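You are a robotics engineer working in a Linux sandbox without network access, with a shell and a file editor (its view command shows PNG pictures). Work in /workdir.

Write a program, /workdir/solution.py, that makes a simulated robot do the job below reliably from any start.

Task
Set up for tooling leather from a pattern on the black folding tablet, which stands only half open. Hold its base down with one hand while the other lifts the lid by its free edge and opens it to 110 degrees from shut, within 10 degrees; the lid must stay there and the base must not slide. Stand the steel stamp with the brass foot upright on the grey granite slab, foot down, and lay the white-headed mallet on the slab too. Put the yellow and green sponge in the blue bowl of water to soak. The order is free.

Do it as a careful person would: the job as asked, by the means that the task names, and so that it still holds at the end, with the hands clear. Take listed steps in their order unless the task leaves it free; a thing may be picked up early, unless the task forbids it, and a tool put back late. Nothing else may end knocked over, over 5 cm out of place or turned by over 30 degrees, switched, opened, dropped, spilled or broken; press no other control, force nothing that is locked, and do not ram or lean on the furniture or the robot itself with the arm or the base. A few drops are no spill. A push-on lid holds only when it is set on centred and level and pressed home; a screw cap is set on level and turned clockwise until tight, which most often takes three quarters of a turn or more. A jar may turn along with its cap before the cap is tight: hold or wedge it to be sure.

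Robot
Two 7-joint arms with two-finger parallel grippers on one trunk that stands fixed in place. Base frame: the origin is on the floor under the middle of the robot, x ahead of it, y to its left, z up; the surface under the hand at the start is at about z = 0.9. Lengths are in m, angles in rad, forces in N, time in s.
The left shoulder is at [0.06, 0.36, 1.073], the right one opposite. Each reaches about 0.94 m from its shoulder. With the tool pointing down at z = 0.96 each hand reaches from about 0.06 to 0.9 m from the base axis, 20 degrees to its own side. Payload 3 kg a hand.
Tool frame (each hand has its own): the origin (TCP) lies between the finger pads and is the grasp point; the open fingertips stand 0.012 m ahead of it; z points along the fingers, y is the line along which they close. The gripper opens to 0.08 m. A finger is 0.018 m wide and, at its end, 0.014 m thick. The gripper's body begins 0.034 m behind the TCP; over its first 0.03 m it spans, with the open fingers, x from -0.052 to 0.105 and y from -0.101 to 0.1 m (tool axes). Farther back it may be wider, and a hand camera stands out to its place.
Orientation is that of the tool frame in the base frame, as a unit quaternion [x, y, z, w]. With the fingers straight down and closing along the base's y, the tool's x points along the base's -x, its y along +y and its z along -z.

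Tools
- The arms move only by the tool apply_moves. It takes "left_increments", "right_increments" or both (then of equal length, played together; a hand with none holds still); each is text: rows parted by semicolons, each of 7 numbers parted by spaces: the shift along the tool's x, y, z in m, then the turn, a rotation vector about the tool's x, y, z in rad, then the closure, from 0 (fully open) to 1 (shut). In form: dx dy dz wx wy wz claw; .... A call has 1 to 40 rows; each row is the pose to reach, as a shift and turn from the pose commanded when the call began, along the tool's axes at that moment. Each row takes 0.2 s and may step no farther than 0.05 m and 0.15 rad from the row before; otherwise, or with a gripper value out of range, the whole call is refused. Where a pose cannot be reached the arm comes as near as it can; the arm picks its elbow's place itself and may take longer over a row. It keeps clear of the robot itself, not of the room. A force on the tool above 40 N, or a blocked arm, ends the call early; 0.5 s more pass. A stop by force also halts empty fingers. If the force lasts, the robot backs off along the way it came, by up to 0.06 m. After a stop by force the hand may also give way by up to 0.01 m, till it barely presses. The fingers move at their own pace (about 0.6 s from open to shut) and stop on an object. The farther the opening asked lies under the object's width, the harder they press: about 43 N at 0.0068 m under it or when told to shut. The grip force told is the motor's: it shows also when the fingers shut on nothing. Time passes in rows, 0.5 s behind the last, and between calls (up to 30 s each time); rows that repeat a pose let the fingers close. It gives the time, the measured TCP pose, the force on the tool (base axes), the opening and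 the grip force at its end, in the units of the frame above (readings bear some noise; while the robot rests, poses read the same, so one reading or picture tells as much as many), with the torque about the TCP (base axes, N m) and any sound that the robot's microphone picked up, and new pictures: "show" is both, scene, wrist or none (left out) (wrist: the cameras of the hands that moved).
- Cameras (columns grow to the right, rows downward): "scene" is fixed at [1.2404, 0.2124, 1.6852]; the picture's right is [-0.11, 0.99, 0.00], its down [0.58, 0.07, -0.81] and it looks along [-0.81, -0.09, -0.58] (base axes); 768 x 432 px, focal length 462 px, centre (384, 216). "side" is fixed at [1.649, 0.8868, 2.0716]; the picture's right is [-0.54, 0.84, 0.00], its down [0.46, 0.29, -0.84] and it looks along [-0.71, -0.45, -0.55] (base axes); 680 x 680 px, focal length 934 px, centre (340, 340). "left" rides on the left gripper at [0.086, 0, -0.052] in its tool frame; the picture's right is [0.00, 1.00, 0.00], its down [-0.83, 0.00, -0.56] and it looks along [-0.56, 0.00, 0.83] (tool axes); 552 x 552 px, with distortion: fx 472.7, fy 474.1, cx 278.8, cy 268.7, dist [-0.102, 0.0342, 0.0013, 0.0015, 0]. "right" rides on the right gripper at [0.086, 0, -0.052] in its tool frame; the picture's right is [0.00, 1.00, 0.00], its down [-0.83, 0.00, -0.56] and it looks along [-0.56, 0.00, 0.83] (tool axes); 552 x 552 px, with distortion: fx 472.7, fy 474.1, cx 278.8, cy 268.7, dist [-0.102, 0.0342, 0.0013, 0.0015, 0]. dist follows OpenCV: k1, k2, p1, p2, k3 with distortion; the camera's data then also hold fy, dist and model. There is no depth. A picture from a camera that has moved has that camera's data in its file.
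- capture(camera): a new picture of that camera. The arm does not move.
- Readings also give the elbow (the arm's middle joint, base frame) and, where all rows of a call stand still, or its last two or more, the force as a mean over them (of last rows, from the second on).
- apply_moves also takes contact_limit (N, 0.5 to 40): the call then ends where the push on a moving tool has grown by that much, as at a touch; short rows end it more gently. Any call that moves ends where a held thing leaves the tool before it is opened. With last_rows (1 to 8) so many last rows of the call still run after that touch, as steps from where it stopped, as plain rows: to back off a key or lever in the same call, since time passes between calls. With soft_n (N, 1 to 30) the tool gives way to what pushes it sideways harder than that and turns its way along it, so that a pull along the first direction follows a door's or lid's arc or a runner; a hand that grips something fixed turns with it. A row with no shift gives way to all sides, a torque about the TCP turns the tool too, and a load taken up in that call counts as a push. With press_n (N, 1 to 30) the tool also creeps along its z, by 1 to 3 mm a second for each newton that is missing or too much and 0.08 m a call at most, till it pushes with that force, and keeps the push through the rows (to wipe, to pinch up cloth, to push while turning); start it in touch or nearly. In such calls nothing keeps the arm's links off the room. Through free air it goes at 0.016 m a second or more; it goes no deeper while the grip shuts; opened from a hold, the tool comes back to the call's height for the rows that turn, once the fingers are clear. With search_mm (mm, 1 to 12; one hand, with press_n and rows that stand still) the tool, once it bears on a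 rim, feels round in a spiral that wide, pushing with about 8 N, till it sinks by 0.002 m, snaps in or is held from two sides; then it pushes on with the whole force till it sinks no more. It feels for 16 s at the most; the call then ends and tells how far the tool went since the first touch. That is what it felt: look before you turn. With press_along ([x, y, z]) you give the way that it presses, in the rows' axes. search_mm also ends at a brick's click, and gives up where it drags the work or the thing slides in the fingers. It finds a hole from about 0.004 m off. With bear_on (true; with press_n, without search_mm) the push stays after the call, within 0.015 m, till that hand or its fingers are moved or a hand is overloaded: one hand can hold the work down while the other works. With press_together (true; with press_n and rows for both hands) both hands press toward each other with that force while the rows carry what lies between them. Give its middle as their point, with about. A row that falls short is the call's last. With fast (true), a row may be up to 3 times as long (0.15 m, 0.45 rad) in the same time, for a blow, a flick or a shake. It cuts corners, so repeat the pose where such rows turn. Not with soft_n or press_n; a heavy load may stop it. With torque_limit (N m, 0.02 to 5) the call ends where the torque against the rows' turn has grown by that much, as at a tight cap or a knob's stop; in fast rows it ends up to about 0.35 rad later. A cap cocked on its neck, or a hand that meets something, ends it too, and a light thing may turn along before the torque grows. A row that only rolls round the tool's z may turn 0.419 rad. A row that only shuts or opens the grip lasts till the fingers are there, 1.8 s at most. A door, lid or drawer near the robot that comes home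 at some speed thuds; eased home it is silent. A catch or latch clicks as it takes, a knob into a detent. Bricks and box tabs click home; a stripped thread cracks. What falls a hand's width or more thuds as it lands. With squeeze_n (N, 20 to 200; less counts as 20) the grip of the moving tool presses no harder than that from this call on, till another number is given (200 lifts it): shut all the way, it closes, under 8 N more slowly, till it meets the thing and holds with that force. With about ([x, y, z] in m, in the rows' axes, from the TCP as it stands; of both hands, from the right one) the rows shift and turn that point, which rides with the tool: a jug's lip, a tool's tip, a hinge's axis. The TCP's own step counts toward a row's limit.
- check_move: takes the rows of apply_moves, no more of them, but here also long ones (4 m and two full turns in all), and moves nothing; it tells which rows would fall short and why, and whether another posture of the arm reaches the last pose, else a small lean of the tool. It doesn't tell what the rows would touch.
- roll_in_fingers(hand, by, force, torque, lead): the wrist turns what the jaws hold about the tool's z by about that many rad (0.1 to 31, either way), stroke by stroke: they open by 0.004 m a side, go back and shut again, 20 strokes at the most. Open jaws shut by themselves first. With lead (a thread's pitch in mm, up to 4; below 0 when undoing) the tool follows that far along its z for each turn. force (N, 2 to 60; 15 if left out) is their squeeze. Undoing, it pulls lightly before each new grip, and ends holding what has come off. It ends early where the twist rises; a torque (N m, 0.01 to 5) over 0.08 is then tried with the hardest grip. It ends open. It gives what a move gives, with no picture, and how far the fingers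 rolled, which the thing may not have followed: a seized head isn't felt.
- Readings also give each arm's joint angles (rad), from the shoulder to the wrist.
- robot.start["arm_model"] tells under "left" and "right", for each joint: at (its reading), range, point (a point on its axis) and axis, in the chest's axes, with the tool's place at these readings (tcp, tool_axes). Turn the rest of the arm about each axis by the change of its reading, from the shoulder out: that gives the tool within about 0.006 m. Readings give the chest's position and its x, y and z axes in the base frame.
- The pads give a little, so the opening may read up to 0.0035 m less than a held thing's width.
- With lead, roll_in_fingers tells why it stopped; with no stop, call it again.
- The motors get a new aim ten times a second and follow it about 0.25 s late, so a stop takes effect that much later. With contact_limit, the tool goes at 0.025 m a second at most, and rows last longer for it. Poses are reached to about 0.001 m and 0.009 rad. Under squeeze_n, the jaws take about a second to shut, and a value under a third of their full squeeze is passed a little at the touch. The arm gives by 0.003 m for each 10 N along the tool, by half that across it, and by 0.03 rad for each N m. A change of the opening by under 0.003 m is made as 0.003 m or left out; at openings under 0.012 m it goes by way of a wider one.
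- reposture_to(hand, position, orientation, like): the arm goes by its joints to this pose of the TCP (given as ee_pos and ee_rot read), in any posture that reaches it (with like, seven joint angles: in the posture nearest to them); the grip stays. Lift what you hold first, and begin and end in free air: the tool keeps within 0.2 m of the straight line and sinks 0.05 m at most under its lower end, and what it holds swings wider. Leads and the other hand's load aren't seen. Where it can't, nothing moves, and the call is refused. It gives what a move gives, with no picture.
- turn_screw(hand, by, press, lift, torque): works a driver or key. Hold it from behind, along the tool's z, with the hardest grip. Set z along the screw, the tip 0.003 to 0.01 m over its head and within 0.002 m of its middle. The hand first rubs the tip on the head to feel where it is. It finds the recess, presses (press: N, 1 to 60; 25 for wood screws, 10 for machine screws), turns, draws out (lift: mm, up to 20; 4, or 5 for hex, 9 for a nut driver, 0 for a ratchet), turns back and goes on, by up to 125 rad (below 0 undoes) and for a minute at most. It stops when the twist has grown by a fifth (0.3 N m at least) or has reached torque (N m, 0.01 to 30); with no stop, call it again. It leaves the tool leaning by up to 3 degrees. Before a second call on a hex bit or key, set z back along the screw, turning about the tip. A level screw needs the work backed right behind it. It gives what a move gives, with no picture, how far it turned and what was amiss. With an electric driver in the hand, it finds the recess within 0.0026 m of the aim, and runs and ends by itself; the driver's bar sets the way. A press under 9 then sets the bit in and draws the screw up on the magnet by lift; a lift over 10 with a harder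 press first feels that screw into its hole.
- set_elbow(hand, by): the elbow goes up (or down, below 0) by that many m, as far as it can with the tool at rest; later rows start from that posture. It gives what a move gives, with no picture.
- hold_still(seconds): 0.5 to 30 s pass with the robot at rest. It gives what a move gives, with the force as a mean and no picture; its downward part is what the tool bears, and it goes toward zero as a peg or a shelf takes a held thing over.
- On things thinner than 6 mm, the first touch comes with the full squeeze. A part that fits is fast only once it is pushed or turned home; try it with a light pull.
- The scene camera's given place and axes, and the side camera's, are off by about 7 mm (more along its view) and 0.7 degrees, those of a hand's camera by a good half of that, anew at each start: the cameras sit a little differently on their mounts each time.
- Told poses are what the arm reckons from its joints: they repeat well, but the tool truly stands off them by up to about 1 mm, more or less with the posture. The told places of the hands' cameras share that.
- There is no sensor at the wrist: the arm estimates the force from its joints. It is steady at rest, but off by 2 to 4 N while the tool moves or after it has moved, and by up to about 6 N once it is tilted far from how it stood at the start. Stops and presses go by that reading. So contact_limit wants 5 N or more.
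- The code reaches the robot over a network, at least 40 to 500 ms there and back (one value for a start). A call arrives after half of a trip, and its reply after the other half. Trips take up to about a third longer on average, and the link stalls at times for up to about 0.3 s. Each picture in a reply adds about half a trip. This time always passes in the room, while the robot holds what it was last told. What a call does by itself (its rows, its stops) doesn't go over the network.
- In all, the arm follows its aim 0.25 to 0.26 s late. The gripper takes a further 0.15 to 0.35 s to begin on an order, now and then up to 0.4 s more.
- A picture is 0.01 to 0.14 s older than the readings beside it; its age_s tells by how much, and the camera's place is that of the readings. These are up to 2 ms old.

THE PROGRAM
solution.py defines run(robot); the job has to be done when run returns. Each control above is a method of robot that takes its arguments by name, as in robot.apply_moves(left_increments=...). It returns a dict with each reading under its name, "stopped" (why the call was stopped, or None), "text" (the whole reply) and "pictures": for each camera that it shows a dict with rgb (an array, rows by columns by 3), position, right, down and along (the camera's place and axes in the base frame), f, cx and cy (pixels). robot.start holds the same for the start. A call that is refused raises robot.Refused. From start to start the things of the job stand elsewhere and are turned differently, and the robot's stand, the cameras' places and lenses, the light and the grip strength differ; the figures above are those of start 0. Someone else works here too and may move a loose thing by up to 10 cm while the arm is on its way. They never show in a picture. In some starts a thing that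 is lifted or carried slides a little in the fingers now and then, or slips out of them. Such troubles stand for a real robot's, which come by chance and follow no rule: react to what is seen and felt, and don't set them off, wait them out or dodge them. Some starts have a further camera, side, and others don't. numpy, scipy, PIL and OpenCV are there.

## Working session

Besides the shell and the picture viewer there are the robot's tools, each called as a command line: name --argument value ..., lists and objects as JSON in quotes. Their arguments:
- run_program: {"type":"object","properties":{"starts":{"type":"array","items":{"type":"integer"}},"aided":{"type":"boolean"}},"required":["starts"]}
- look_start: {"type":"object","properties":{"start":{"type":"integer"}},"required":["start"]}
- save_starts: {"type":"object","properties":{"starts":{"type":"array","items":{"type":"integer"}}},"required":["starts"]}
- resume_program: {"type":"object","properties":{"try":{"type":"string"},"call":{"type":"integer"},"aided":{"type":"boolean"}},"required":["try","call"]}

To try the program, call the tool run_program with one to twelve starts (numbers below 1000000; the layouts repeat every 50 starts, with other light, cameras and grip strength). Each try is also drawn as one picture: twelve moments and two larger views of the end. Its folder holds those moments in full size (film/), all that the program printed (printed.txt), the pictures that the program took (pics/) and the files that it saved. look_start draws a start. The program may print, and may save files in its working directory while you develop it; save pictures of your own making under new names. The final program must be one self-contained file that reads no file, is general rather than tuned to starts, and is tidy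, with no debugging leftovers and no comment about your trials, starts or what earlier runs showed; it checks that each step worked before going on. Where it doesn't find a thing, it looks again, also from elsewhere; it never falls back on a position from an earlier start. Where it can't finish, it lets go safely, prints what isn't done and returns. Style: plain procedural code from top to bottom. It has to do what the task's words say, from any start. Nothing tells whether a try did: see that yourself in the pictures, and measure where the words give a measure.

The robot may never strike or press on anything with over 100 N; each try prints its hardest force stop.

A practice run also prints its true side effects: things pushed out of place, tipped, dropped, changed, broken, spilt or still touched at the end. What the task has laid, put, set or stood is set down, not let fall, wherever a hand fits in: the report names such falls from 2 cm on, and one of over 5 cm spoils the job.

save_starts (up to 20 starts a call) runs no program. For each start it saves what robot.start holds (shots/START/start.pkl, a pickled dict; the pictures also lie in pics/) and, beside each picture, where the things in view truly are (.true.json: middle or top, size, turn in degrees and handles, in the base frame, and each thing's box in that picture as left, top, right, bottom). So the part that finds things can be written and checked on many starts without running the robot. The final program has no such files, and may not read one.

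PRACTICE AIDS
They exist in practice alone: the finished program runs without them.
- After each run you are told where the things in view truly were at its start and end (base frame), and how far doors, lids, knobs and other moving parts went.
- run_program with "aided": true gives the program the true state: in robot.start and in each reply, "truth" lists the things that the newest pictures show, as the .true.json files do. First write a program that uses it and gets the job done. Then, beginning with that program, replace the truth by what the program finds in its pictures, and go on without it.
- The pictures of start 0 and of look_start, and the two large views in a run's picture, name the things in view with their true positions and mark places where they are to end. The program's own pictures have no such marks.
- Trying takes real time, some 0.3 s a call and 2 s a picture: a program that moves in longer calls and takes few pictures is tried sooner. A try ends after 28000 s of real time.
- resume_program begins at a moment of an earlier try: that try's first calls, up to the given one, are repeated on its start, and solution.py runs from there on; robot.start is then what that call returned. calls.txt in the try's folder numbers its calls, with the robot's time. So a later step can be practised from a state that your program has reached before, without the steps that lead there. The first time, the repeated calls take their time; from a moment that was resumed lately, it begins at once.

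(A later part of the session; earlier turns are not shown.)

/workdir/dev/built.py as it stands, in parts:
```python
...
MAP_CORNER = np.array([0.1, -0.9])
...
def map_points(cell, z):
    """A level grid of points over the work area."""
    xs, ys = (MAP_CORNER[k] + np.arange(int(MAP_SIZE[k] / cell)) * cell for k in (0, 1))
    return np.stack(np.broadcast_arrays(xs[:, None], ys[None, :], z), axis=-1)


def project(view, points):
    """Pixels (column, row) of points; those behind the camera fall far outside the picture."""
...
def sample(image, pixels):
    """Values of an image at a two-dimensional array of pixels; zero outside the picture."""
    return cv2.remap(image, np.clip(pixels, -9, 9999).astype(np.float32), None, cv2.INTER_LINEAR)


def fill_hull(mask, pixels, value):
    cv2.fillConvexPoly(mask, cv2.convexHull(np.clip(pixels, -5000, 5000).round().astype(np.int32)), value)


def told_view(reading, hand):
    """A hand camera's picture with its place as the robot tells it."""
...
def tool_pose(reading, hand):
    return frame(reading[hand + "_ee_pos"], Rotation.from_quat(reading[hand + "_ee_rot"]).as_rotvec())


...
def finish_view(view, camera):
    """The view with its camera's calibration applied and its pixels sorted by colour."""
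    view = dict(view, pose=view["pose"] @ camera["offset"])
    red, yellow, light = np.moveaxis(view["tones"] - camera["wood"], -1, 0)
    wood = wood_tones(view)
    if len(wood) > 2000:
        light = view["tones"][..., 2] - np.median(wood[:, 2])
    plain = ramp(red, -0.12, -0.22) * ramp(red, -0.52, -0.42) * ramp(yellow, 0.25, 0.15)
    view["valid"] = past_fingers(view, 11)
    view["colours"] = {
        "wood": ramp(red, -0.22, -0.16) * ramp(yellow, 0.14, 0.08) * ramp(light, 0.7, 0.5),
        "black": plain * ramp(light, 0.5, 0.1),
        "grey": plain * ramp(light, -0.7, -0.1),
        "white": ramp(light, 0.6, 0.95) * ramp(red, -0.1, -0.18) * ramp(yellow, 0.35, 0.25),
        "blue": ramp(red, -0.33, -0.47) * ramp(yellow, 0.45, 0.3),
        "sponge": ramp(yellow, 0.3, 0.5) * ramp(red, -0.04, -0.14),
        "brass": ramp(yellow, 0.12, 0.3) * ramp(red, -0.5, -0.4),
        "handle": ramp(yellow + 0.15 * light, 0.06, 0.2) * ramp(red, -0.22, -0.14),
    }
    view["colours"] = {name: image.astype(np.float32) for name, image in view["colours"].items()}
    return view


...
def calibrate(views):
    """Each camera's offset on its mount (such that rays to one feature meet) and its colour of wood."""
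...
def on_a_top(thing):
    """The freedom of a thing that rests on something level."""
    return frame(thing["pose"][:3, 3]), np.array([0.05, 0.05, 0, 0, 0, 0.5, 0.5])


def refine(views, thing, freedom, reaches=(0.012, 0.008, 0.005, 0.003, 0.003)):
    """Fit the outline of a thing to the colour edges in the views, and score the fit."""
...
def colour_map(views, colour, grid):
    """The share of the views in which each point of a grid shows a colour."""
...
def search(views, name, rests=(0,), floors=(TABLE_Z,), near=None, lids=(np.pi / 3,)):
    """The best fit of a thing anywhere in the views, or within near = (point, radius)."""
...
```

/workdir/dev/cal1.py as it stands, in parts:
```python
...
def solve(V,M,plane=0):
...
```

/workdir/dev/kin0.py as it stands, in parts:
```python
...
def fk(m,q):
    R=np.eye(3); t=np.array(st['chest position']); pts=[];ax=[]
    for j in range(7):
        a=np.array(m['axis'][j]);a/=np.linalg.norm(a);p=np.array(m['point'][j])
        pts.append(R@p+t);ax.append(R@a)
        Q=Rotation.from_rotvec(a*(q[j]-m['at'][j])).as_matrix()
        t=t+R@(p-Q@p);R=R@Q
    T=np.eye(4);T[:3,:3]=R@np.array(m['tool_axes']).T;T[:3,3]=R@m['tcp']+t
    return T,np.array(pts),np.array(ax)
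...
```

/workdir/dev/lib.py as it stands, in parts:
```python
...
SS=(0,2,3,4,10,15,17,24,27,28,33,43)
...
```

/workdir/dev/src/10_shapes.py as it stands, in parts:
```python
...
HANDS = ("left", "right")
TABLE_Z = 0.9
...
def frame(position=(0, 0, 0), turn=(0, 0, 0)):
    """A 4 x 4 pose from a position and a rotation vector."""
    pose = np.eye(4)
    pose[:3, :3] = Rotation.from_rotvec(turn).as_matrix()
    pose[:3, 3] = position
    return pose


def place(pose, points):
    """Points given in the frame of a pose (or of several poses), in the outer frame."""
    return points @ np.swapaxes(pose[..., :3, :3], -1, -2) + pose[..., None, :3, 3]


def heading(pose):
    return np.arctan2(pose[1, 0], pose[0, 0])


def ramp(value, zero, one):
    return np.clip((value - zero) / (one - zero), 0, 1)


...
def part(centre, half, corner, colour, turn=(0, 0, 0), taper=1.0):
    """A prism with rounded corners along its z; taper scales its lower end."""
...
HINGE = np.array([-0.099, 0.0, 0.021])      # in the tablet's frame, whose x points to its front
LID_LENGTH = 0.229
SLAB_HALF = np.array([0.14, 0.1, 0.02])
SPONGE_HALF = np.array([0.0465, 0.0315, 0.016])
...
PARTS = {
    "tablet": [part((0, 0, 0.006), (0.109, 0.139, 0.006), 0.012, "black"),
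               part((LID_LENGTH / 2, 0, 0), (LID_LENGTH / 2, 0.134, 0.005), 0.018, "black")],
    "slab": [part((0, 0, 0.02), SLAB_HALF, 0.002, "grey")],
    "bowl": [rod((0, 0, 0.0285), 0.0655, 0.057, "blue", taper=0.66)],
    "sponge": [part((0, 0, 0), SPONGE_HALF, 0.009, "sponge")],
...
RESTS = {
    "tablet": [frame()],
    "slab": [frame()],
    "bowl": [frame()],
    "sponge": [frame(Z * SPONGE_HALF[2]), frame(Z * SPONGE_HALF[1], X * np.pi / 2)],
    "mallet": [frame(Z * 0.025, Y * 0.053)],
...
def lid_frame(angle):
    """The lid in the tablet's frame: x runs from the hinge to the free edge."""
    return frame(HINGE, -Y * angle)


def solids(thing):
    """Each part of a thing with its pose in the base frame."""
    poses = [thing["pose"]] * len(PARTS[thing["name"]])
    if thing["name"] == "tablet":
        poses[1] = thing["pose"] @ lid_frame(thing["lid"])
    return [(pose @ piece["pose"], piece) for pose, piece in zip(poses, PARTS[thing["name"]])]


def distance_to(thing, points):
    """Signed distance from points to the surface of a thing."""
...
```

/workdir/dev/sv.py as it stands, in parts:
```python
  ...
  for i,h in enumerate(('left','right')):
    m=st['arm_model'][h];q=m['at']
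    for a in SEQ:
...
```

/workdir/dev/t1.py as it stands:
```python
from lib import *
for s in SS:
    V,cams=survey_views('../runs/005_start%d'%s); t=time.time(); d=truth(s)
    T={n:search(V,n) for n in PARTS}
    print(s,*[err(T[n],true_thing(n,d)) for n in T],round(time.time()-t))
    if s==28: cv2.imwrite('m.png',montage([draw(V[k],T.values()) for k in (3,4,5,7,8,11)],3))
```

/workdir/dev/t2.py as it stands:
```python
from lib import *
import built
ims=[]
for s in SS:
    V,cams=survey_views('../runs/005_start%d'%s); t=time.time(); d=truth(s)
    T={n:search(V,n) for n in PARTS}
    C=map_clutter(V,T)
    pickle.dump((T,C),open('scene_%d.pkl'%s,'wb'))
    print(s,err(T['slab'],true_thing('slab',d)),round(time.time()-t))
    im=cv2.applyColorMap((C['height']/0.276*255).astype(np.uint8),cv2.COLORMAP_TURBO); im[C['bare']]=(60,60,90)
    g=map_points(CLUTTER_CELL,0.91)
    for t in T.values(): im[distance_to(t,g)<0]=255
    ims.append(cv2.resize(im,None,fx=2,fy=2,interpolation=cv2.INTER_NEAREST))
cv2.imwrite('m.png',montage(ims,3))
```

View /workdir/dev/m.png

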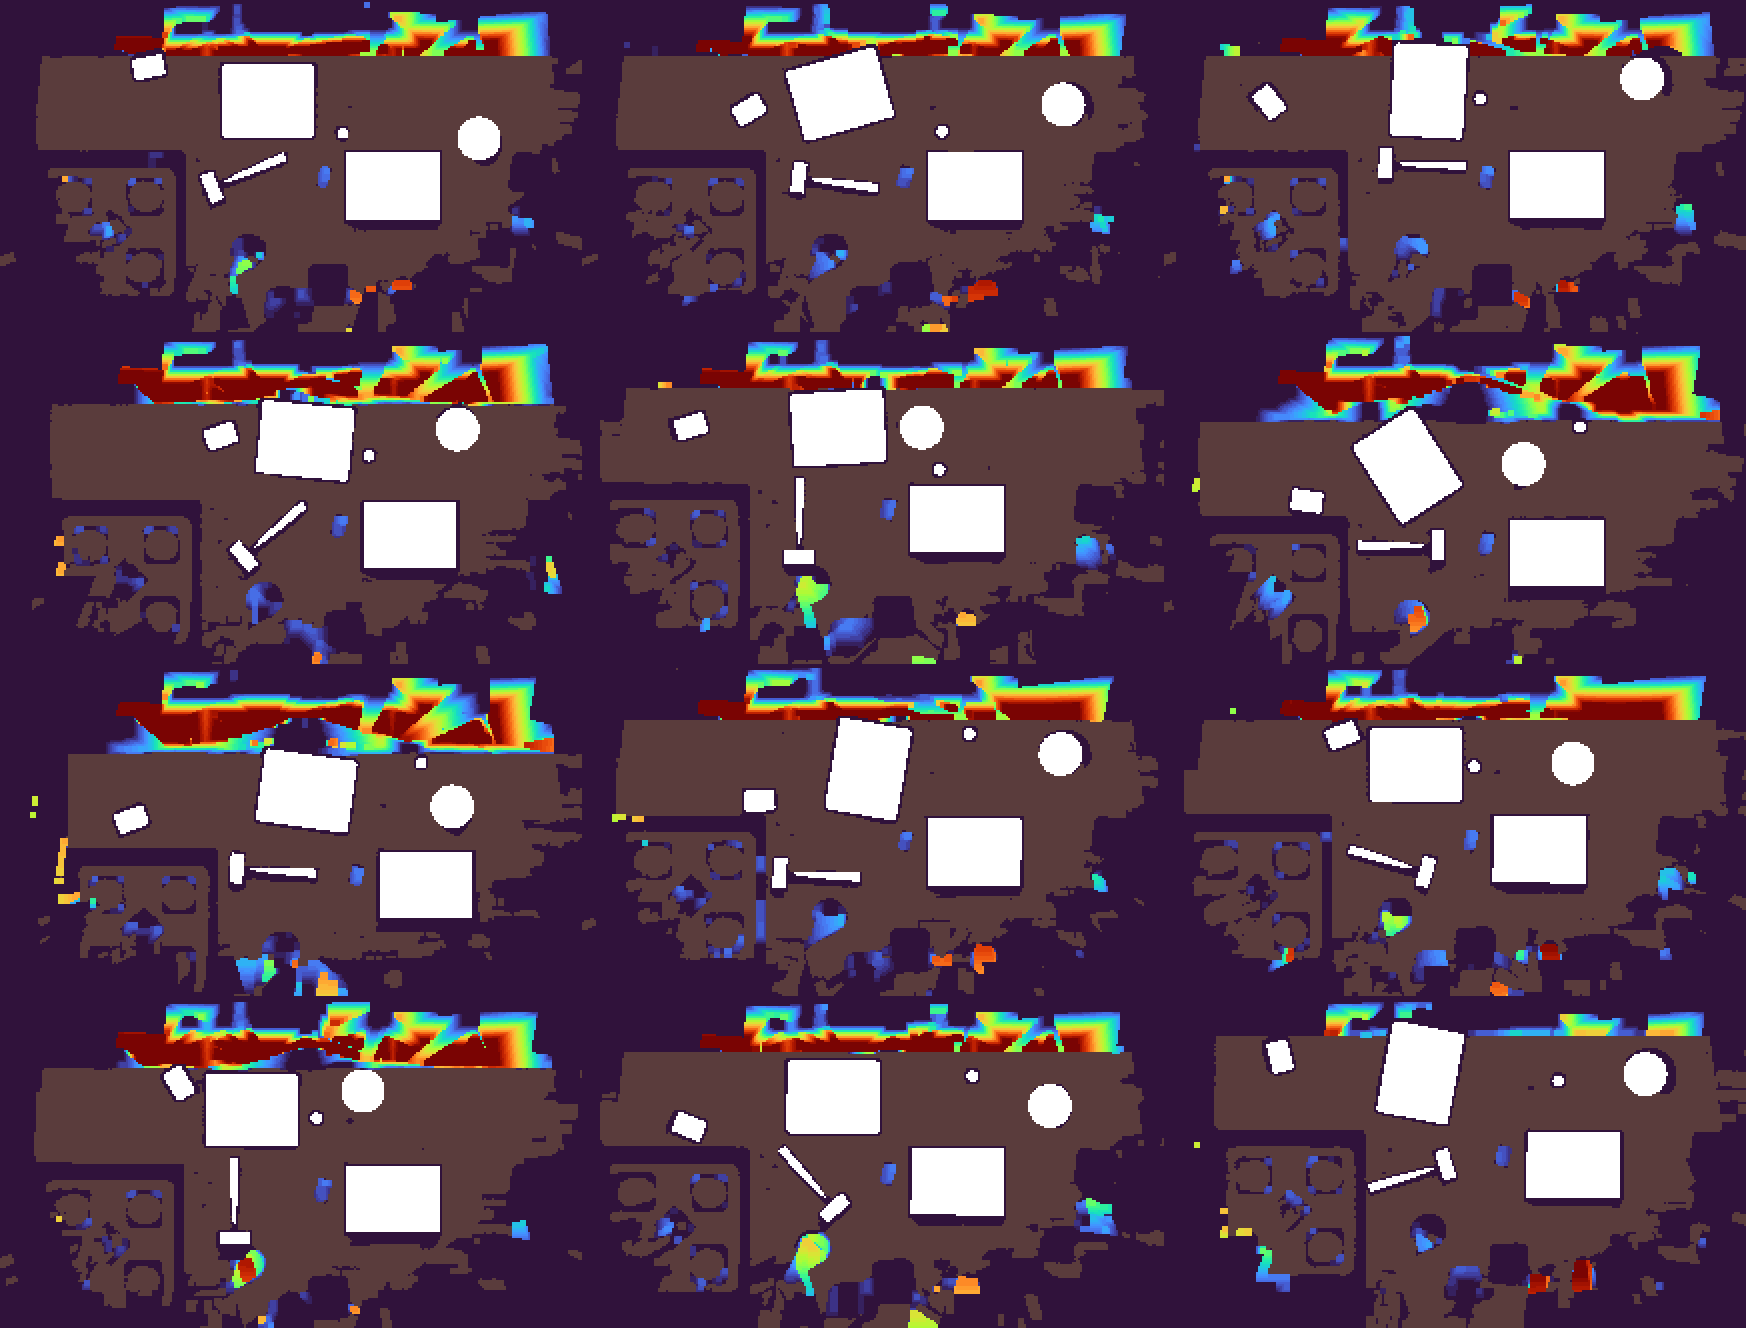

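```bash
cd /workdir/dev; python3 - <<'EOF'
p='src/10_shapes.py';s=open(p).read()
s=s.replace('''"slab": [part((0, 0, 0.02), SLAB_HALF, 0.002, "grey")],''','''"slab": [part((0, 0, 0.039), (*SLAB_HALF, 0.001), 0.002, "grey"),
             part((0, 0, 0.019), (*SLAB_HALF, 0.019), 0.002, None)],''').replace("SLAB_HALF = np.array([0.14, 0.1, 0.02])","SLAB_HALF = np.array([0.14, 0.1])\nSLAB_TOP = TABLE_Z + 0.04")
open(p,'w').write(s)
EOF
cat > src/30_clutter.py <<'EOF'
# ---------------------------------------------------------------- clutter

CLUTTER_CELL = 0.006
CLUTTER_LEVELS = 46


def past_things(view, things):
    """1 where the camera sees past its fingers and past all the known things."""
    mask = np.ones_like(view["valid"])
    for thing in things.values():
        for pose, piece in solids(thing):
            pixels = project(view, place(pose, piece["points"]))
            if np.abs(pixels).max() < 5000:
                fill_hull(mask, pixels, 0)
    return view["valid"] * cv2.erode(mask, np.ones((13, 13)))


def map_clutter(views, things):
    """Distances to whatever else stands on the table, and the cells that show bare wood.

    Space is carved away wherever a camera sees through it to the table's wood or a broad white sheet.
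    """
    views = [dict(view, valid=past_things(view, things)) for view in views]
    grid = map_points(CLUTTER_CELL, TABLE_Z)
    taken = np.min([distance_to(thing, grid + 0.005 * Z) for thing in things.values()], axis=0) < 0.012
    patches, _ = ndimage.label(ndimage.binary_opening((colour_map(views, "wood", grid) > 0.2) | taken, np.ones((3, 3))))
    table = patches == np.argmax(np.bincount(patches[patches > 0]))
    within_edges = np.zeros(table.shape, np.uint8)
    fill_hull(within_edges, np.argwhere(table)[:, ::-1], 1)
    sheet = ndimage.binary_opening(colour_map(views, "white", grid) > 0.6, np.ones((4, 4)))
    ground = (table | ndimage.binary_dilation(sheet, np.ones((5, 5)))).astype(np.float32)

    carved = np.zeros((*table.shape, CLUTTER_LEVELS), bool)
    covered = np.zeros(carved.shape, int)
    for view in views:
        open_ground = cv2.blur(np.maximum(view["colours"]["wood"], view["colours"]["white"]), (7, 7))
        open_ground = cv2.morphologyEx(open_ground, cv2.MORPH_OPEN, np.ones((15, 15)))
        eye = view["pose"][:3, 3]
        for level in range(CLUTTER_LEVELS):
            points = grid + Z * level * CLUTTER_CELL
            pixels = project(view, points)
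            behind = eye + (points - eye) * (eye[2] - TABLE_Z) / (eye[2] - points[..., 2:])
            on_ground = sample(ground, (behind[..., 1::-1] - MAP_CORNER[::-1]) / CLUTTER_CELL) > 0.5
            seen = sample(view["valid"], pixels) > 0.99
            carved[..., level] |= seen & on_ground & (sample(open_ground, pixels) > 0.5)
            covered[..., level] += seen
    solid = ~carved & (covered > 0)
    footprint = solid[..., 0] & ~taken & ndimage.binary_erosion(within_edges, np.ones((5, 5)))
    height = ndimage.grey_opening(solid.sum(axis=-1) * footprint, (3, 3))
    filled = np.arange(CLUTTER_LEVELS) < height[..., None]
    filled[0, 0, 0] = True
    distance = (ndimage.distance_transform_edt(~filled) - ndimage.distance_transform_edt(filled)) * CLUTTER_CELL
    return {"distance": distance.astype(np.float32), "height": height * CLUTTER_CELL,
            "bare": table & (height == 0) & ((colour_map(views, "wood", grid) > 0.4) | taken)}


EOF
python3 t2.py
```

```text
0 sla 0.97(+3.6 -0.6 +0.1) 10
2 sla 0.99(+2.5 +0.6 +0.1) 9
3 sla 0.98(+3.6 +0.0 +0.2) 9
4 sla 1.03(+0.4 +0.7 -0.0) 10
10 sla 0.97(+3.8 -1.3 +0.1) 10
15 sla 1.00(+2.3 -0.2 +0.2) 10
17 sla 1.00(+3.6 +0.1 +0.1) 9
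24 sla 0.98(+6.2 -1.3 +0.0) 9
27 sla 0.97(+3.2 -0.7 +0.1) 9
28 sla 1.01(+2.7 -0.2 +0.1) 9
33 sla 0.98(+4.7 -0.8 +0.1) 9
43 sla 0.89(+5.4 +0.4 +0.1) 8
```

View /workdir/dev/m.png

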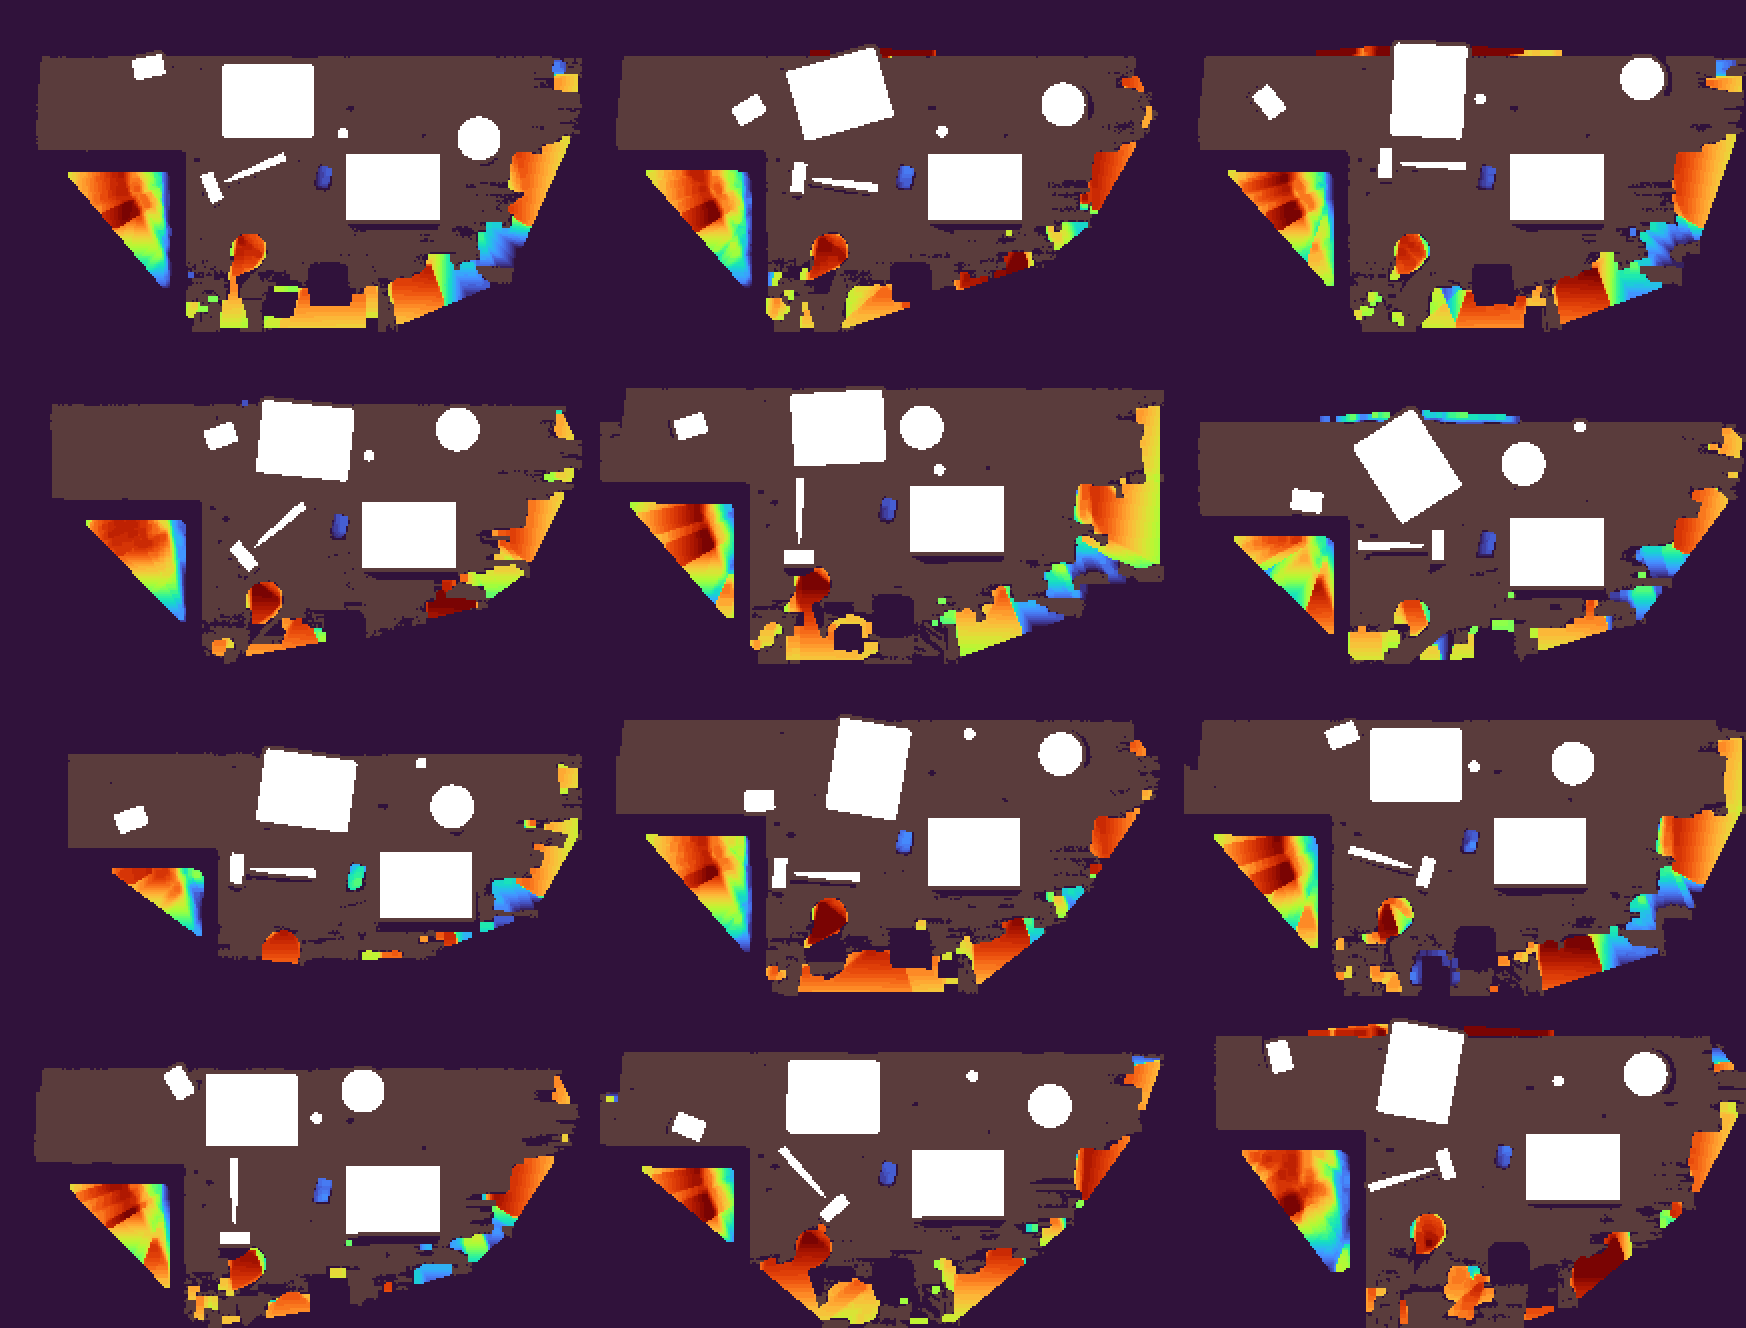

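```bash
cd /workdir/dev; python3 - <<'EOF'
p='src/10_shapes.py';s=open(p).read()
s=s.replace("np.array([0.14, 0.1])","np.array([0.14, 0.105])");open(p,'w').write(s)
p='src/20_vision.py';s=open(p).read()
s=s.replace('ramp(red, -0.22, -0.16) * ramp(yellow, 0.14, 0.08)','ramp(red, -0.22, -0.16) * ramp(yellow - 0.3 * np.maximum(red, 0), 0.15, 0.09)');open(p,'w').write(s)
p='src/30_clutter.py';s=open(p).read()
s=s.replace('''    fill_hull(within_edges, np.argwhere(table)[:, ::-1], 1)
''','''    fill_hull(within_edges, cv2.boxPoints(cv2.minAreaRect(np.argwhere(table & ~taken)[:, ::-1].astype(np.int32))), 1)
''').replace("ndimage.binary_erosion(within_edges, np.ones((5, 5)))","ndimage.binary_erosion(within_edges, np.ones((9, 9)))")
s+='''def read_map(grid, points):
    """Values of a map of the clutter at points; beyond its borders, those at the border."""
    index = (points - [*MAP_CORNER, TABLE_Z])[..., :grid.ndim] / CLUTTER_CELL
    return ndimage.map_coordinates(grid, np.moveaxis(index, -1, 0), order=1, mode="nearest", output=float)


'''
open(p,'w').write(s)
EOF
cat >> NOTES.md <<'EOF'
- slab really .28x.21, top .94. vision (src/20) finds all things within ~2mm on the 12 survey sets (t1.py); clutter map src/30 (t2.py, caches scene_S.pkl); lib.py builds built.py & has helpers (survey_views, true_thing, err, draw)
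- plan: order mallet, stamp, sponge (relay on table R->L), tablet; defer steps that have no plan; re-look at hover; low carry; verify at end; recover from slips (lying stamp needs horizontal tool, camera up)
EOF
cat > src/40_arm.py <<'EOF'
# ---------------------------------------------------------------- the arm's model
# An aim is a tool pose as six numbers: its place, the tilt of the fingers from straight down
# (a level rotation vector) and its yaw, unwound to suit the wrist.  Paths run straight between aims.

DOWN = np.diag([-1.0, 1.0, -1.0])
SIDE = {"left": 1, "right": -1}
OTHER = {"left": "right", "right": "left"}

# Balls (x, y, z, radius) that make up the gripper's body in the tool frame.
BODY_BALLS = np.array([[x, y, z, 0.02] for x in (-0.012, 0.012) for y in np.linspace(-0.084, 0.084, 7)
                       for z in (-0.054, -0.085)]
                      + [[-0.034, y, z, 0.02] for y in (-0.008, 0.008) for z in (-0.054, -0.08)]
                      + [[0.05, 0, -0.07, 0.018], [0.088, 0, -0.057, 0.024]])
WRIST_BALLS = np.array([[0, 0, z, 0.052] for z in (-0.135, -0.18, -0.225)]
                       + [[-0.045, y, -0.128, 0.032] for y in (-0.045, 0.045)])
HAND_BULK = np.array([[0, y, -0.066, 0.048] for y in (-0.06, 0, 0.06)]
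                     + [[0.08, 0, -0.06, 0.035], [0, 0, -0.015, 0.035]])


def finger_balls(opening):
    return np.array([[0, side * (opening / 2 + y), z, radius] for side in (-1, 1) for y, z, radius in
                     ((0.007, 0.003, 0.009), (0.009, -0.01, 0.01), (0.013, -0.024, 0.013))])


def read_arm(start, hand):
    """The joints' axes and the tool's pose in the base frame, at the start."""
    model = start["arm_model"][hand]
    chest = frame(start["chest position"], Rotation.from_matrix(np.transpose(start["chest axes"])).as_rotvec())
    axes = np.array(model["axis"]) @ chest[:3, :3].T
    return {"at": np.array(model["at"]), "range": np.array(model["range"]),
            "points": place(chest, np.array(model["point"])), "axes": axes / np.linalg.norm(axes, axis=1)[:, None],
            "tool": chest @ frame(model["tcp"], Rotation.from_matrix(np.transpose(model["tool_axes"])).as_rotvec())}


def arm_chain(arm, joints):
    """Points on the joints' axes, the axes and the tool pose for each row of joint angles."""
    link = np.tile(np.eye(4), (len(joints), 1, 1))
    points, axes = [], []
    for point, axis, angle in zip(arm["points"], arm["axes"], (joints - arm["at"]).T):
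        points.append(link[:, :3, :3] @ point + link[:, :3, 3])
        axes.append(link[:, :3, :3] @ axis)
        link[:, :3, :3] = link[:, :3, :3] @ Rotation.from_rotvec(np.outer(angle, axis)).as_matrix()
        link[:, :3, 3] = points[-1] - link[:, :3, :3] @ point
    return np.stack(points, axis=1), np.stack(axes, axis=1), link @ arm["tool"]


def arm_balls(arm, joints):
    """Centres and radii of the balls that make up the arm down to the wrist, and the tool poses."""
    points, axes, tools = arm_chain(arm, joints)
    shoulder, upper, elbow, wrist = (points[:, k] for k in (0, 2, 3, 4))
    forearm = axes[:, 4] * np.sum(axes[:, 4] * (elbow - wrist), axis=1)[:, None]
    balls = [((shoulder + upper) / 2, 0.07), (upper, 0.065)]
    balls += [(wrist + share * forearm, 0.06) for share in (0.25, 0.45, 0.65, 0.85)]
    for side in (-1, 1):
        balls += [(elbow + 0.05 * side * axes[:, 3], 0.065), (wrist + 0.045 * side * axes[:, 5], 0.058),
                  (wrist + 0.25 * forearm + 0.07 * side * axes[:, 5], 0.04)]
    centres = np.concatenate([np.stack([c for c, _ in balls], axis=1), place(tools, WRIST_BALLS[:, :3])], axis=1)
    return centres, np.r_[[r for _, r in balls], WRIST_BALLS[:, 3]], tools


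def arm_bulk(arm, joints):
    """Balls that roughly hold the whole arm with its hand."""
    centres, radii, tools = arm_balls(arm, joints)
    return np.concatenate([centres, place(tools, HAND_BULK[:, :3])], axis=1), np.r_[radii, HAND_BULK[:, 3]]


def gap_between(one, other):
    """The gap between each row of one set of balls and all the balls of another."""
    centres = other[0].reshape(-1, 3)
    radii = np.resize(other[1], len(centres))
    return np.min([(np.linalg.norm(one[0] - c, axis=-1) - one[1]).min(axis=-1) - r for c, r in zip(centres, radii)], axis=0)


def aim_poses(aims):
    flat = np.reshape(aims, (-1, 6))
    turns = Rotation.from_rotvec(flat[:, 3:] * [1, 1, 0]) * Rotation.from_rotvec(flat[:, 3:] * Z)
    poses = np.tile(np.eye(4), (len(flat), 1, 1))
    poses[:, :3, :3], poses[:, :3, 3] = turns.as_matrix() @ DOWN, flat[:, :3]
    return poses.reshape(*np.shape(aims)[:-1], 4, 4)


def pose_aims(arm, hand, poses, roll=None):
    """Aims for tool poses, with the yaw that brings the last joint nearest to roll (or to mid-range)."""
    flat = np.reshape(poses, (-1, 4, 4))
    across = np.cross(-Z, flat[:, :3, 2])
    sine = np.linalg.norm(across, axis=1)[:, None]
    tilt = across / (sine + 1e-12) * np.arctan2(sine, -flat[:, 2:3, 2])
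    level = Rotation.from_rotvec(-tilt).as_matrix() @ flat[:, :3, :3] @ DOWN
    out = flat[:, :3, 3] - 0.2 * flat[:, :3, 2] - arm["points"][0]
    middle = np.arctan2(out[:, 1], out[:, 0]) + SIDE[hand] * (arm["range"][6].mean() if roll is None else roll)
    yaw = middle + (np.arctan2(level[:, 1, 0], level[:, 0, 0]) - middle + np.pi) % (2 * np.pi) - np.pi
    return np.c_[flat[:, :3, 3], tilt[:, :2], yaw].reshape(*np.shape(poses)[:-2], 6)


def aims_for(cell, hand, poses):
    return pose_aims(cell["arms"][hand], hand, poses)


def joints_now(cell, hand):
    return np.array(cell["reading"][hand + "_joint angles"])


def aim_now(cell, hand):
    return pose_aims(cell["arms"][hand], hand, tool_pose(cell["reading"], hand), joints_now(cell, hand)[6])


def raised(aims, by):
    return aims + np.multiply.outer(by, [0, 0, 1, 0, 0, 0])


def backed(aims, by):
    """Aims drawn back along the fingers."""
    result = np.array(aims, float)
    result[..., :3] -= by * aim_poses(aims)[..., :3, 2]
    return result


def in_steps(paths, stride, turn):
    """Paths (rows of aims) cut into steps."""
    steps = [paths[:, :1]]
    for k in range(paths.shape[1] - 1):
        change = paths[:, k + 1] - paths[:, k]
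        count = int(max(np.linalg.norm(change[:, :3], axis=1).max() / stride,
                        np.linalg.norm(change[:, 3:], axis=1).max() / turn)) + 1
        steps.append(paths[:, k, None] + change[:, None] * (np.arange(1, count + 1) / count)[:, None])
    return np.concatenate(steps, axis=1)


def track(arm, joints, poses):
    """The joint angles with which the arm follows rows of poses by the least motion, and its misses."""
    trail, misses = [], []
    for goal in np.swapaxes(poses, 0, 1):
        for _ in range(3):
            points, axes, tools = arm_chain(arm, joints)
            miss = np.c_[goal[:, :3, 3] - tools[:, :3, 3],
                         0.5 * np.cross(tools[:, :3, :3], goal[:, :3, :3], axis=1).sum(axis=2)]
            effects = np.concatenate([np.cross(axes, tools[:, None, :3, 3] - points), axes], axis=2)
            normal = np.swapaxes(effects, 1, 2) @ effects + 2e-4 * np.eye(6)
            joints = joints + np.clip((effects @ np.linalg.solve(normal, miss[..., None]))[..., 0], -0.3, 0.3)
            joints[:, 3] = np.maximum(joints[:, 3], 0.6)
        trail.append(joints)
        misses.append(np.linalg.norm(miss, axis=1))
    return np.stack(trail, axis=1), np.stack(misses, axis=1)


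def gap_to_things(cell, points, leave_out=()):
    """The distance from points to the table's top and the things on it."""
    gap = points[..., 2] - TABLE_Z
    for name, thing in cell["things"].items():
        if name not in leave_out:
            gap = np.minimum(gap, distance_to(thing, points))
    return gap


def gap_to_clutter(cell, points):
    above = np.maximum(points[..., 2] - TABLE_Z - CLUTTER_CELL * CLUTTER_LEVELS, 0)
    return read_map(cell["clutter"]["distance"], points) + above


def crowding(gaps, room):
    """A cost for coming nearer than room, by the worst and the mean along each path."""
    short = np.maximum(1 - gaps / room, 0) ** 2
    return short.max(axis=1) + 2 * short.mean(axis=1)


def rehearse(cell, hand, paths, opening, held=None, touched=(), room=0.03, mind_other=True):
    """Try paths on the arm's model.  Gives their costs (infinite where they fail) and the joint angles.

    The way to each path's first aim only sets the posture.  The held thing is no obstacle;
    the touched things are none to the fingers.
    """
    arm = cell["arms"][hand]
    lead = in_steps(np.stack([np.tile(aim_now(cell, hand), (len(paths), 1)), paths[:, 0]], axis=1), 0.08, 0.3)
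    joints = track(arm, np.tile(joints_now(cell, hand), (len(paths), 1)), aim_poses(lead))[0][:, -1]
    trail, misses = track(arm, joints, aim_poses(in_steps(paths, 0.025, 0.15)))
    slack = np.minimum(trail - arm["range"][:, 0], arm["range"][:, 1] - trail).min(axis=2)
    slack = np.minimum(slack, trail[..., 3] - 0.75)
    costs = np.where((misses.max(axis=1) < 0.003) & (slack.min(axis=1) > 0.04), 0.4 * crowding(slack, 0.45), np.inf)
    good = np.isfinite(costs)
    if not good.any():
        return costs, trail
    joints, shape = trail[good].reshape(-1, 7), (good.sum(), -1)
    links, link_radii, tools = arm_balls(arm, joints)
    body = np.concatenate([links, place(tools, BODY_BALLS[:, :3])], axis=1)
    body_radii = np.r_[link_radii + 0.005, BODY_BALLS[:, 3]]
    fingers = finger_balls(opening)
    tips = place(tools, fingers[:, :3])
    body_gap = (gap_to_things(cell, body, (held,)) - body_radii).min(axis=1).reshape(shape)
    tip_gap = (gap_to_things(cell, tips, (held, *touched)) - fingers[:, 3]).min(axis=1).reshape(shape)
    clutter_gap = np.minimum((gap_to_clutter(cell, body) - body_radii).min(axis=1),
                             (gap_to_clutter(cell, tips) - fingers[:, 3]).min(axis=1)).reshape(shape)
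    costs[good] += crowding(body_gap, room) + crowding(tip_gap, room / 5) + crowding(clutter_gap, room)
    hits = (body_gap.min(axis=1) < 0.003) | (tip_gap.min(axis=1) < 0)
    if mind_other:
        other = arm_bulk(cell["arms"][OTHER[hand]], joints_now(cell, OTHER[hand])[None])
        arm_gap = gap_between(arm_bulk(arm, joints), other).reshape(shape)
        costs[good] += crowding(arm_gap, 0.07)
        hits |= arm_gap.min(axis=1) < 0.01
    costs[np.flatnonzero(good)[hits]] = np.inf
    return costs, trail


EOF
cat > src/50_moves.py <<'EOF'
# ---------------------------------------------------------------- moving

FULL_OPENING = 0.08


def path_poses(aims, pace):
    """Poses, one per row, along straight legs between aims; slower at the corners."""
    rows = []
    for one, other in zip(aims[:-1], aims[1:]):
        change = other - one
        count = int(1.4 * max(np.linalg.norm(change[:3]) / 0.046, np.linalg.norm(change[3:]) / 0.14) / pace) + 1
        shares = np.arange(1, count + 1) / count
        rows += [one + change * share for share in shares - 0.4 * np.sin(2 * np.pi * shares) / (2 * np.pi)]
    return aim_poses(np.array(rows))


def row_text(cell, hand, poses):
    steps = np.linalg.inv(tool_pose(cell["reading"], hand)) @ poses
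    rows = np.c_[steps[:, :3, 3], Rotation.from_matrix(steps[:, :3, :3]).as_rotvec(),
                 np.full(len(steps), 1 - cell["opening"][hand] / FULL_OPENING)]
    return "; ".join(" ".join(f"{value:.5f}" for value in row) for row in rows)


def play(cell, rows, **options):
    """Run through rows of poses (by hand).  Gives the reason if the robot stopped early."""
    count = max(len(poses) for poses in rows.values())
    calls = -(-count // 22)
    for part_of in np.array_split(np.arange(count), calls):
        texts = {hand + "_increments": row_text(cell, hand, poses[np.minimum(part_of, len(poses) - 1)])
                 for hand, poses in rows.items()}
        cell["reading"] = cell["robot"].apply_moves(**texts, **options)
        if cell["reading"]["stopped"]:
            return cell["reading"]["stopped"]
    return None


def follow(cell, hand, aims, pace=1.0, **options):
    """Move a hand through aims; anything but arriving is an error."""
    stopped = play(cell, {hand: path_poses([aim_now(cell, hand), *aims], pace)}, **options)
    miss = np.linalg.inv(aim_poses(aims[-1])) @ tool_pose(cell["reading"], hand)
    if stopped or np.linalg.norm(miss[:3, 3]) > 0.012 or np.trace(miss[:3, :3]) < 2.996:
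        raise RuntimeError(f"the {hand} hand did not arrive: {stopped or 'it fell short'}")


def feel_down(cell, hand, depth):
    """Lower a hand gently, by depth at the most.  Tells whether it met something."""
    start = aim_now(cell, hand)
    rows = aim_poses(raised(start, -np.linspace(0, depth, int(depth / 0.002) + 2)[1:]))
    return play(cell, {hand: rows}, contact_limit=6) is not None


def set_opening(cell, hand, opening, **options):
    cell["opening"][hand] = opening
    play(cell, {hand: np.array([tool_pose(cell["reading"], hand)] * 3)}, **options)
    return cell["reading"][hand + "_gripper_width"]


def within_reach(cell, hand, aims):
    """Aims drawn in toward the shoulder where the arm would be stretched."""
    out = backed(aims, 0.207)[..., :3] - cell["arms"][hand]["points"][0]
    level = np.linalg.norm(out[..., :2], axis=-1, keepdims=True)
    limit = 0.088 + np.sqrt(np.maximum(0.68 ** 2 - out[..., 2:] ** 2, 0.01))
    result = np.array(aims, float)
    result[..., :2] -= out[..., :2] / level * np.maximum(level - limit, 0)
    return result


def travel(cell, hand, goal):
    """Take an empty hand to an aim, over whatever stands in the way."""
    start = aim_now(cell, hand)
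    paths = []
    for leave, arrive in [(0, 0)] + [(a, b) for a in (0, 1.12, 1.24, 1.34) for b in (1.12, 1.24, 1.34)] + [(1.24, 0)]:
        for back in (0, 0.08):
            corners = [aim if z <= aim[2] else within_reach(cell, hand, raised(backed(aim, back), z - aim[2] - back))
                       for aim, z in ((start, leave), (goal, arrive))]
            paths.append([start, *corners, goal])
    paths = np.array(paths)
    costs = rehearse(cell, hand, paths, cell["opening"][hand], room=0.06)[0]
    costs += 0.5 * np.linalg.norm(np.diff(paths[..., :3], axis=1), axis=2).sum(axis=1)
    if not np.isfinite(costs.min()):
        raise RuntimeError(f"the {hand} hand has no clear way")
    follow(cell, hand, paths[np.argmin(costs), 1:])


def posture(hand, x, y, z, yaw=0, tilt=0):
    """An aim given for the left hand (mirrored for the right) with yaw and backward tilt in degrees."""
    yaw, tilt = SIDE[hand] * np.radians(yaw), np.radians(tilt)
    return np.array([x, SIDE[hand] * y, z, -tilt * np.sin(yaw), tilt * np.cos(yaw), yaw])


def park(cell, hand):
    goal = posture(hand, 0.38, 0.52, 1.3)
    if np.abs(aim_now(cell, hand) - goal).max() > 0.05:
        travel(cell, hand, goal)


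# ---------------------------------------------------------------- looking

# Postures for the survey: each hand runs through them, the right one half a round behind.
SURVEY = [(0.36, 0.45, 1.36, 0, 21), (0.46, 0.55, 1.325, -70, 2), (0.58, 0.42, 1.275, 0, 20),
          (0.55, 0.12, 1.275, 0, 18), (0.5, 0.23, 1.33, 80, 2), (0.33, 0.1, 1.37, 0, 20)]
SURVEY_ORDER = {"left": (0, 1, 2, 3, 4, 5), "right": (5, 3, 4, 0, 1, 2)}
GOOD_FIT = 0.55


def snapshot(cell, hand):
    cell["reading"] = cell["robot"].hold_still(seconds=0.5)
    return told_view({**cell["reading"], "pictures": cell["robot"].capture(camera=hand)["pictures"]}, hand)


def look(cell, hand):
    return finish_view(snapshot(cell, hand), cell["cameras"][hand])


def sweep(cell, shift):
    """Pictures from both hands high above the whole work area."""
    views = []
    for stations in zip(*SURVEY_ORDER.values()):
        play(cell, {hand: path_poses([aim_now(cell, hand), posture(hand, *SURVEY[k]) + [*shift, 0, 0, 0, 0]], 1.0)
                    for hand, k in zip(HANDS, stations)})
        views += [snapshot(cell, hand) for hand in HANDS]
    return views


def survey(cell):
    """Calibrate the cameras and find the things, sweeping again from elsewhere for any that is missing."""
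    raw = [told_view(cell["reading"], hand) for hand in HANDS if hand in cell["reading"]["pictures"]]
    for shift in ((0, 0), (-0.07, 0.05), (0.04, -0.06)):
        raw += sweep(cell, shift)
        cell["cameras"] = calibrate(raw)
        if cell["cameras"] is None:
            continue
        views = [finish_view(view, cell["cameras"][view["hand"]]) for view in raw]
        fits = [search(views, name) for name in PARTS]
        cell["things"] = {fit["name"]: fit for fit in fits if fit["score"] > GOOD_FIT}
        if cell["things"]:
            cell["clutter"] = map_clutter(views, cell["things"])
        if len(cell["things"]) == len(PARTS):
            return


def shift_of(one, other):
    """How far the farthest spot of a thing lies from its surface in another fit."""
    return max(distance_to(other, place(pose, piece["points"])).max() for pose, piece in solids(one))


def confirm(cell, views, name):
    """Fit a thing anew where it is believed to be.  Tells whether it is there."""
    fit = refine(views, cell["things"][name], on_a_top(cell["things"][name]), (0.006, 0.004, 0.002, 0.002))
    if fit["score"] < GOOD_FIT:
        return False
    cell["things"][name] = fit
    return True


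def views_of(cell, hand, point, count):
    """Pictures of a spot from several sides."""
    out = point - cell["arms"][hand]["points"][0]
    yaws = np.arctan2(out[1], out[0]) + np.radians([0, 60, -60, 30, -30]) * SIDE[hand]
    aims = np.array([[point[0] - 0.12 * np.cos(yaw), point[1] - 0.12 * np.sin(yaw), 1.25, 0, 0, yaw] for yaw in yaws])
    aims = within_reach(cell, hand, aims)
    views = []
    for aim in aims[np.isfinite(rehearse(cell, hand, aims[:, None], FULL_OPENING)[0])][:count]:
        travel(cell, hand, aim)
        views.append(look(cell, hand))
    return views


def find_again(cell, name, hand):
    """Look for a thing that is not where it was: first around there, then all over the table."""
    last = cell["things"][name]
    spot = last["pose"][:3, 3]
    ways = {"rests": range(len(RESTS[name])), "lids": (last.get("lid"),),
            "floors": (TABLE_Z, SLAB_TOP) if name in ("mallet", "stamp", "sponge") else (TABLE_Z,)}
    views = views_of(cell, hand, spot, 3)
    fit = search(views, name, near=(spot, 0.25), **ways) if views else {"score": 0}
    if fit["score"] < GOOD_FIT:
        for each in HANDS:
            park(cell, each)
        views = [finish_view(view, cell["cameras"][view["hand"]]) for view in sweep(cell, (0, 0))]
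        fit = search(views, name, **ways)
    if fit["score"] < GOOD_FIT:
        raise RuntimeError(f"the {name} is not to be seen")
    cell["things"][name] = fit


EOF
cat > src/60_carry.py <<'EOF'
# ---------------------------------------------------------------- picking and placing

GRIP_OPENING = {"mallet": 0.05, "stamp": 0.06, "sponge": FULL_OPENING}
GRIP_SQUEEZE = {"mallet": 200, "stamp": 200, "sponge": 20}
HELD_WIDTH = {"mallet": (0.012, 0.03), "stamp": (0.009, 0.021), "sponge": (0.012, 0.07)}
GOAL = {"mallet": "slab", "stamp": "slab", "sponge": "bowl"}
HOVER = 0.1


def tool_frames(point, closing, pitches, rolls=(0,)):
    """Tool poses at a point whose fingers close along a direction, both ways round, leaning by degrees."""
    across = np.cross(closing, -Z)
    across /= np.linalg.norm(across)
    level = frame(point)
    level[:3, :3] = np.stack([across, closing, np.cross(across, closing)], axis=1)
    return [level @ frame(turn=Z * flip) @ frame(turn=X * np.radians(roll)) @ frame(turn=Y * np.radians(pitch))
            for flip in (0, np.pi) for pitch in pitches for roll in rolls]


def grasps(thing):
    """Tool poses that take hold of a thing as it lies, and what speaks against each."""
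    pose = thing["pose"]
    centre, (long, wide, tall) = pose[:3, 3], pose[:3, :3].T
    if thing["name"] == "mallet":
        poses = [tool for along in (0.043, 0.058, 0.075) for tool in
                 tool_frames(centre + along * long + 0.002 * Z, wide, (-18, -9, 0, 9, 18), (-12, 0, 12))]
        extra = 25 * (np.linalg.norm(np.array(poses)[:, :3, 3] - centre, axis=1) - 0.043)
    elif thing["name"] == "sponge":
        closing, half = (wide, SPONGE_HALF[2]) if abs(tall[2]) > 0.7 else (tall, SPONGE_HALF[1])
        poses, extra = tool_frames(centre + (half - 0.008) * Z, closing, (-24, -16, -8, 0, 8, 16, 24), (-8, 0, 8)), 0
    elif tall[2] > 0.7:
        poses, extra = [tool for yaw in np.radians(np.arange(0, 180, 15)) for tool in
                        tool_frames(centre + 0.078 * tall, frame(turn=Z * yaw)[:3, 0], (-24, -12, 0, 12, 24))], 0
    else:
        closing = np.cross(tall, Z) / np.linalg.norm(np.cross(tall, Z))
        poses, extra = tool_frames(centre + 0.07 * tall + 0.004 * Z, closing, (-24, -16, -8, 0, 8, 16, 24)), 0
    poses = np.array(poses)
    return poses, extra + 3 * np.arccos(np.minimum(-poses[:, 2, 2], 1)) ** 2


def hull_points(name):
    """Points all over a thing's sides, in its own frame."""
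    return np.concatenate([place(piece["pose"], share * piece["points"][:24:2] + (1 - share) * piece["points"][24::2])
                           for piece in PARTS[name] for share in np.linspace(0, 1, 2 + int(piece["half"][2] / 0.015))])


def resting_poses(name, spots, yaws):
    return np.array([frame(spot, Z * yaw) @ RESTS[name][0] for spot in spots for yaw in yaws])


def room_around(cell, name, poses, support):
    """The gap between a thing, if it stood at each pose, and its neighbours."""
    points = place(poses, hull_points(name))
    gap = gap_to_clutter(cell, points)
    for other, thing in cell["things"].items():
        if other not in (name, support):
            gap = np.minimum(gap, distance_to(thing, points))
    return gap.min(axis=1)


def slab_margin(cell, name, poses):
    """How far within the slab's edges a thing bears on it."""
    bearing = {"mallet": [[0, -0.045, 0], [0, 0.045, 0], [0.21, 0, 0]], "stamp": [[0, 0, 0]]}[name]
    local = place(np.linalg.inv(cell["things"]["slab"]["pose"]) @ poses, np.array(bearing, float))
    return (SLAB_HALF - np.abs(local[..., :2])).min(axis=(-1, -2))


def goal_poses(cell, name):
    """Poses in which a thing is where it belongs, and what speaks against each."""
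    base = cell["things"][GOAL[name]]["pose"]
    turns = heading(base) + np.radians(np.arange(0, 360, 30))
    if name == "sponge":
        return resting_poses(name, [base[:3, 3] + 0.008 * Z], turns), np.zeros(len(turns))
    if name == "mallet":
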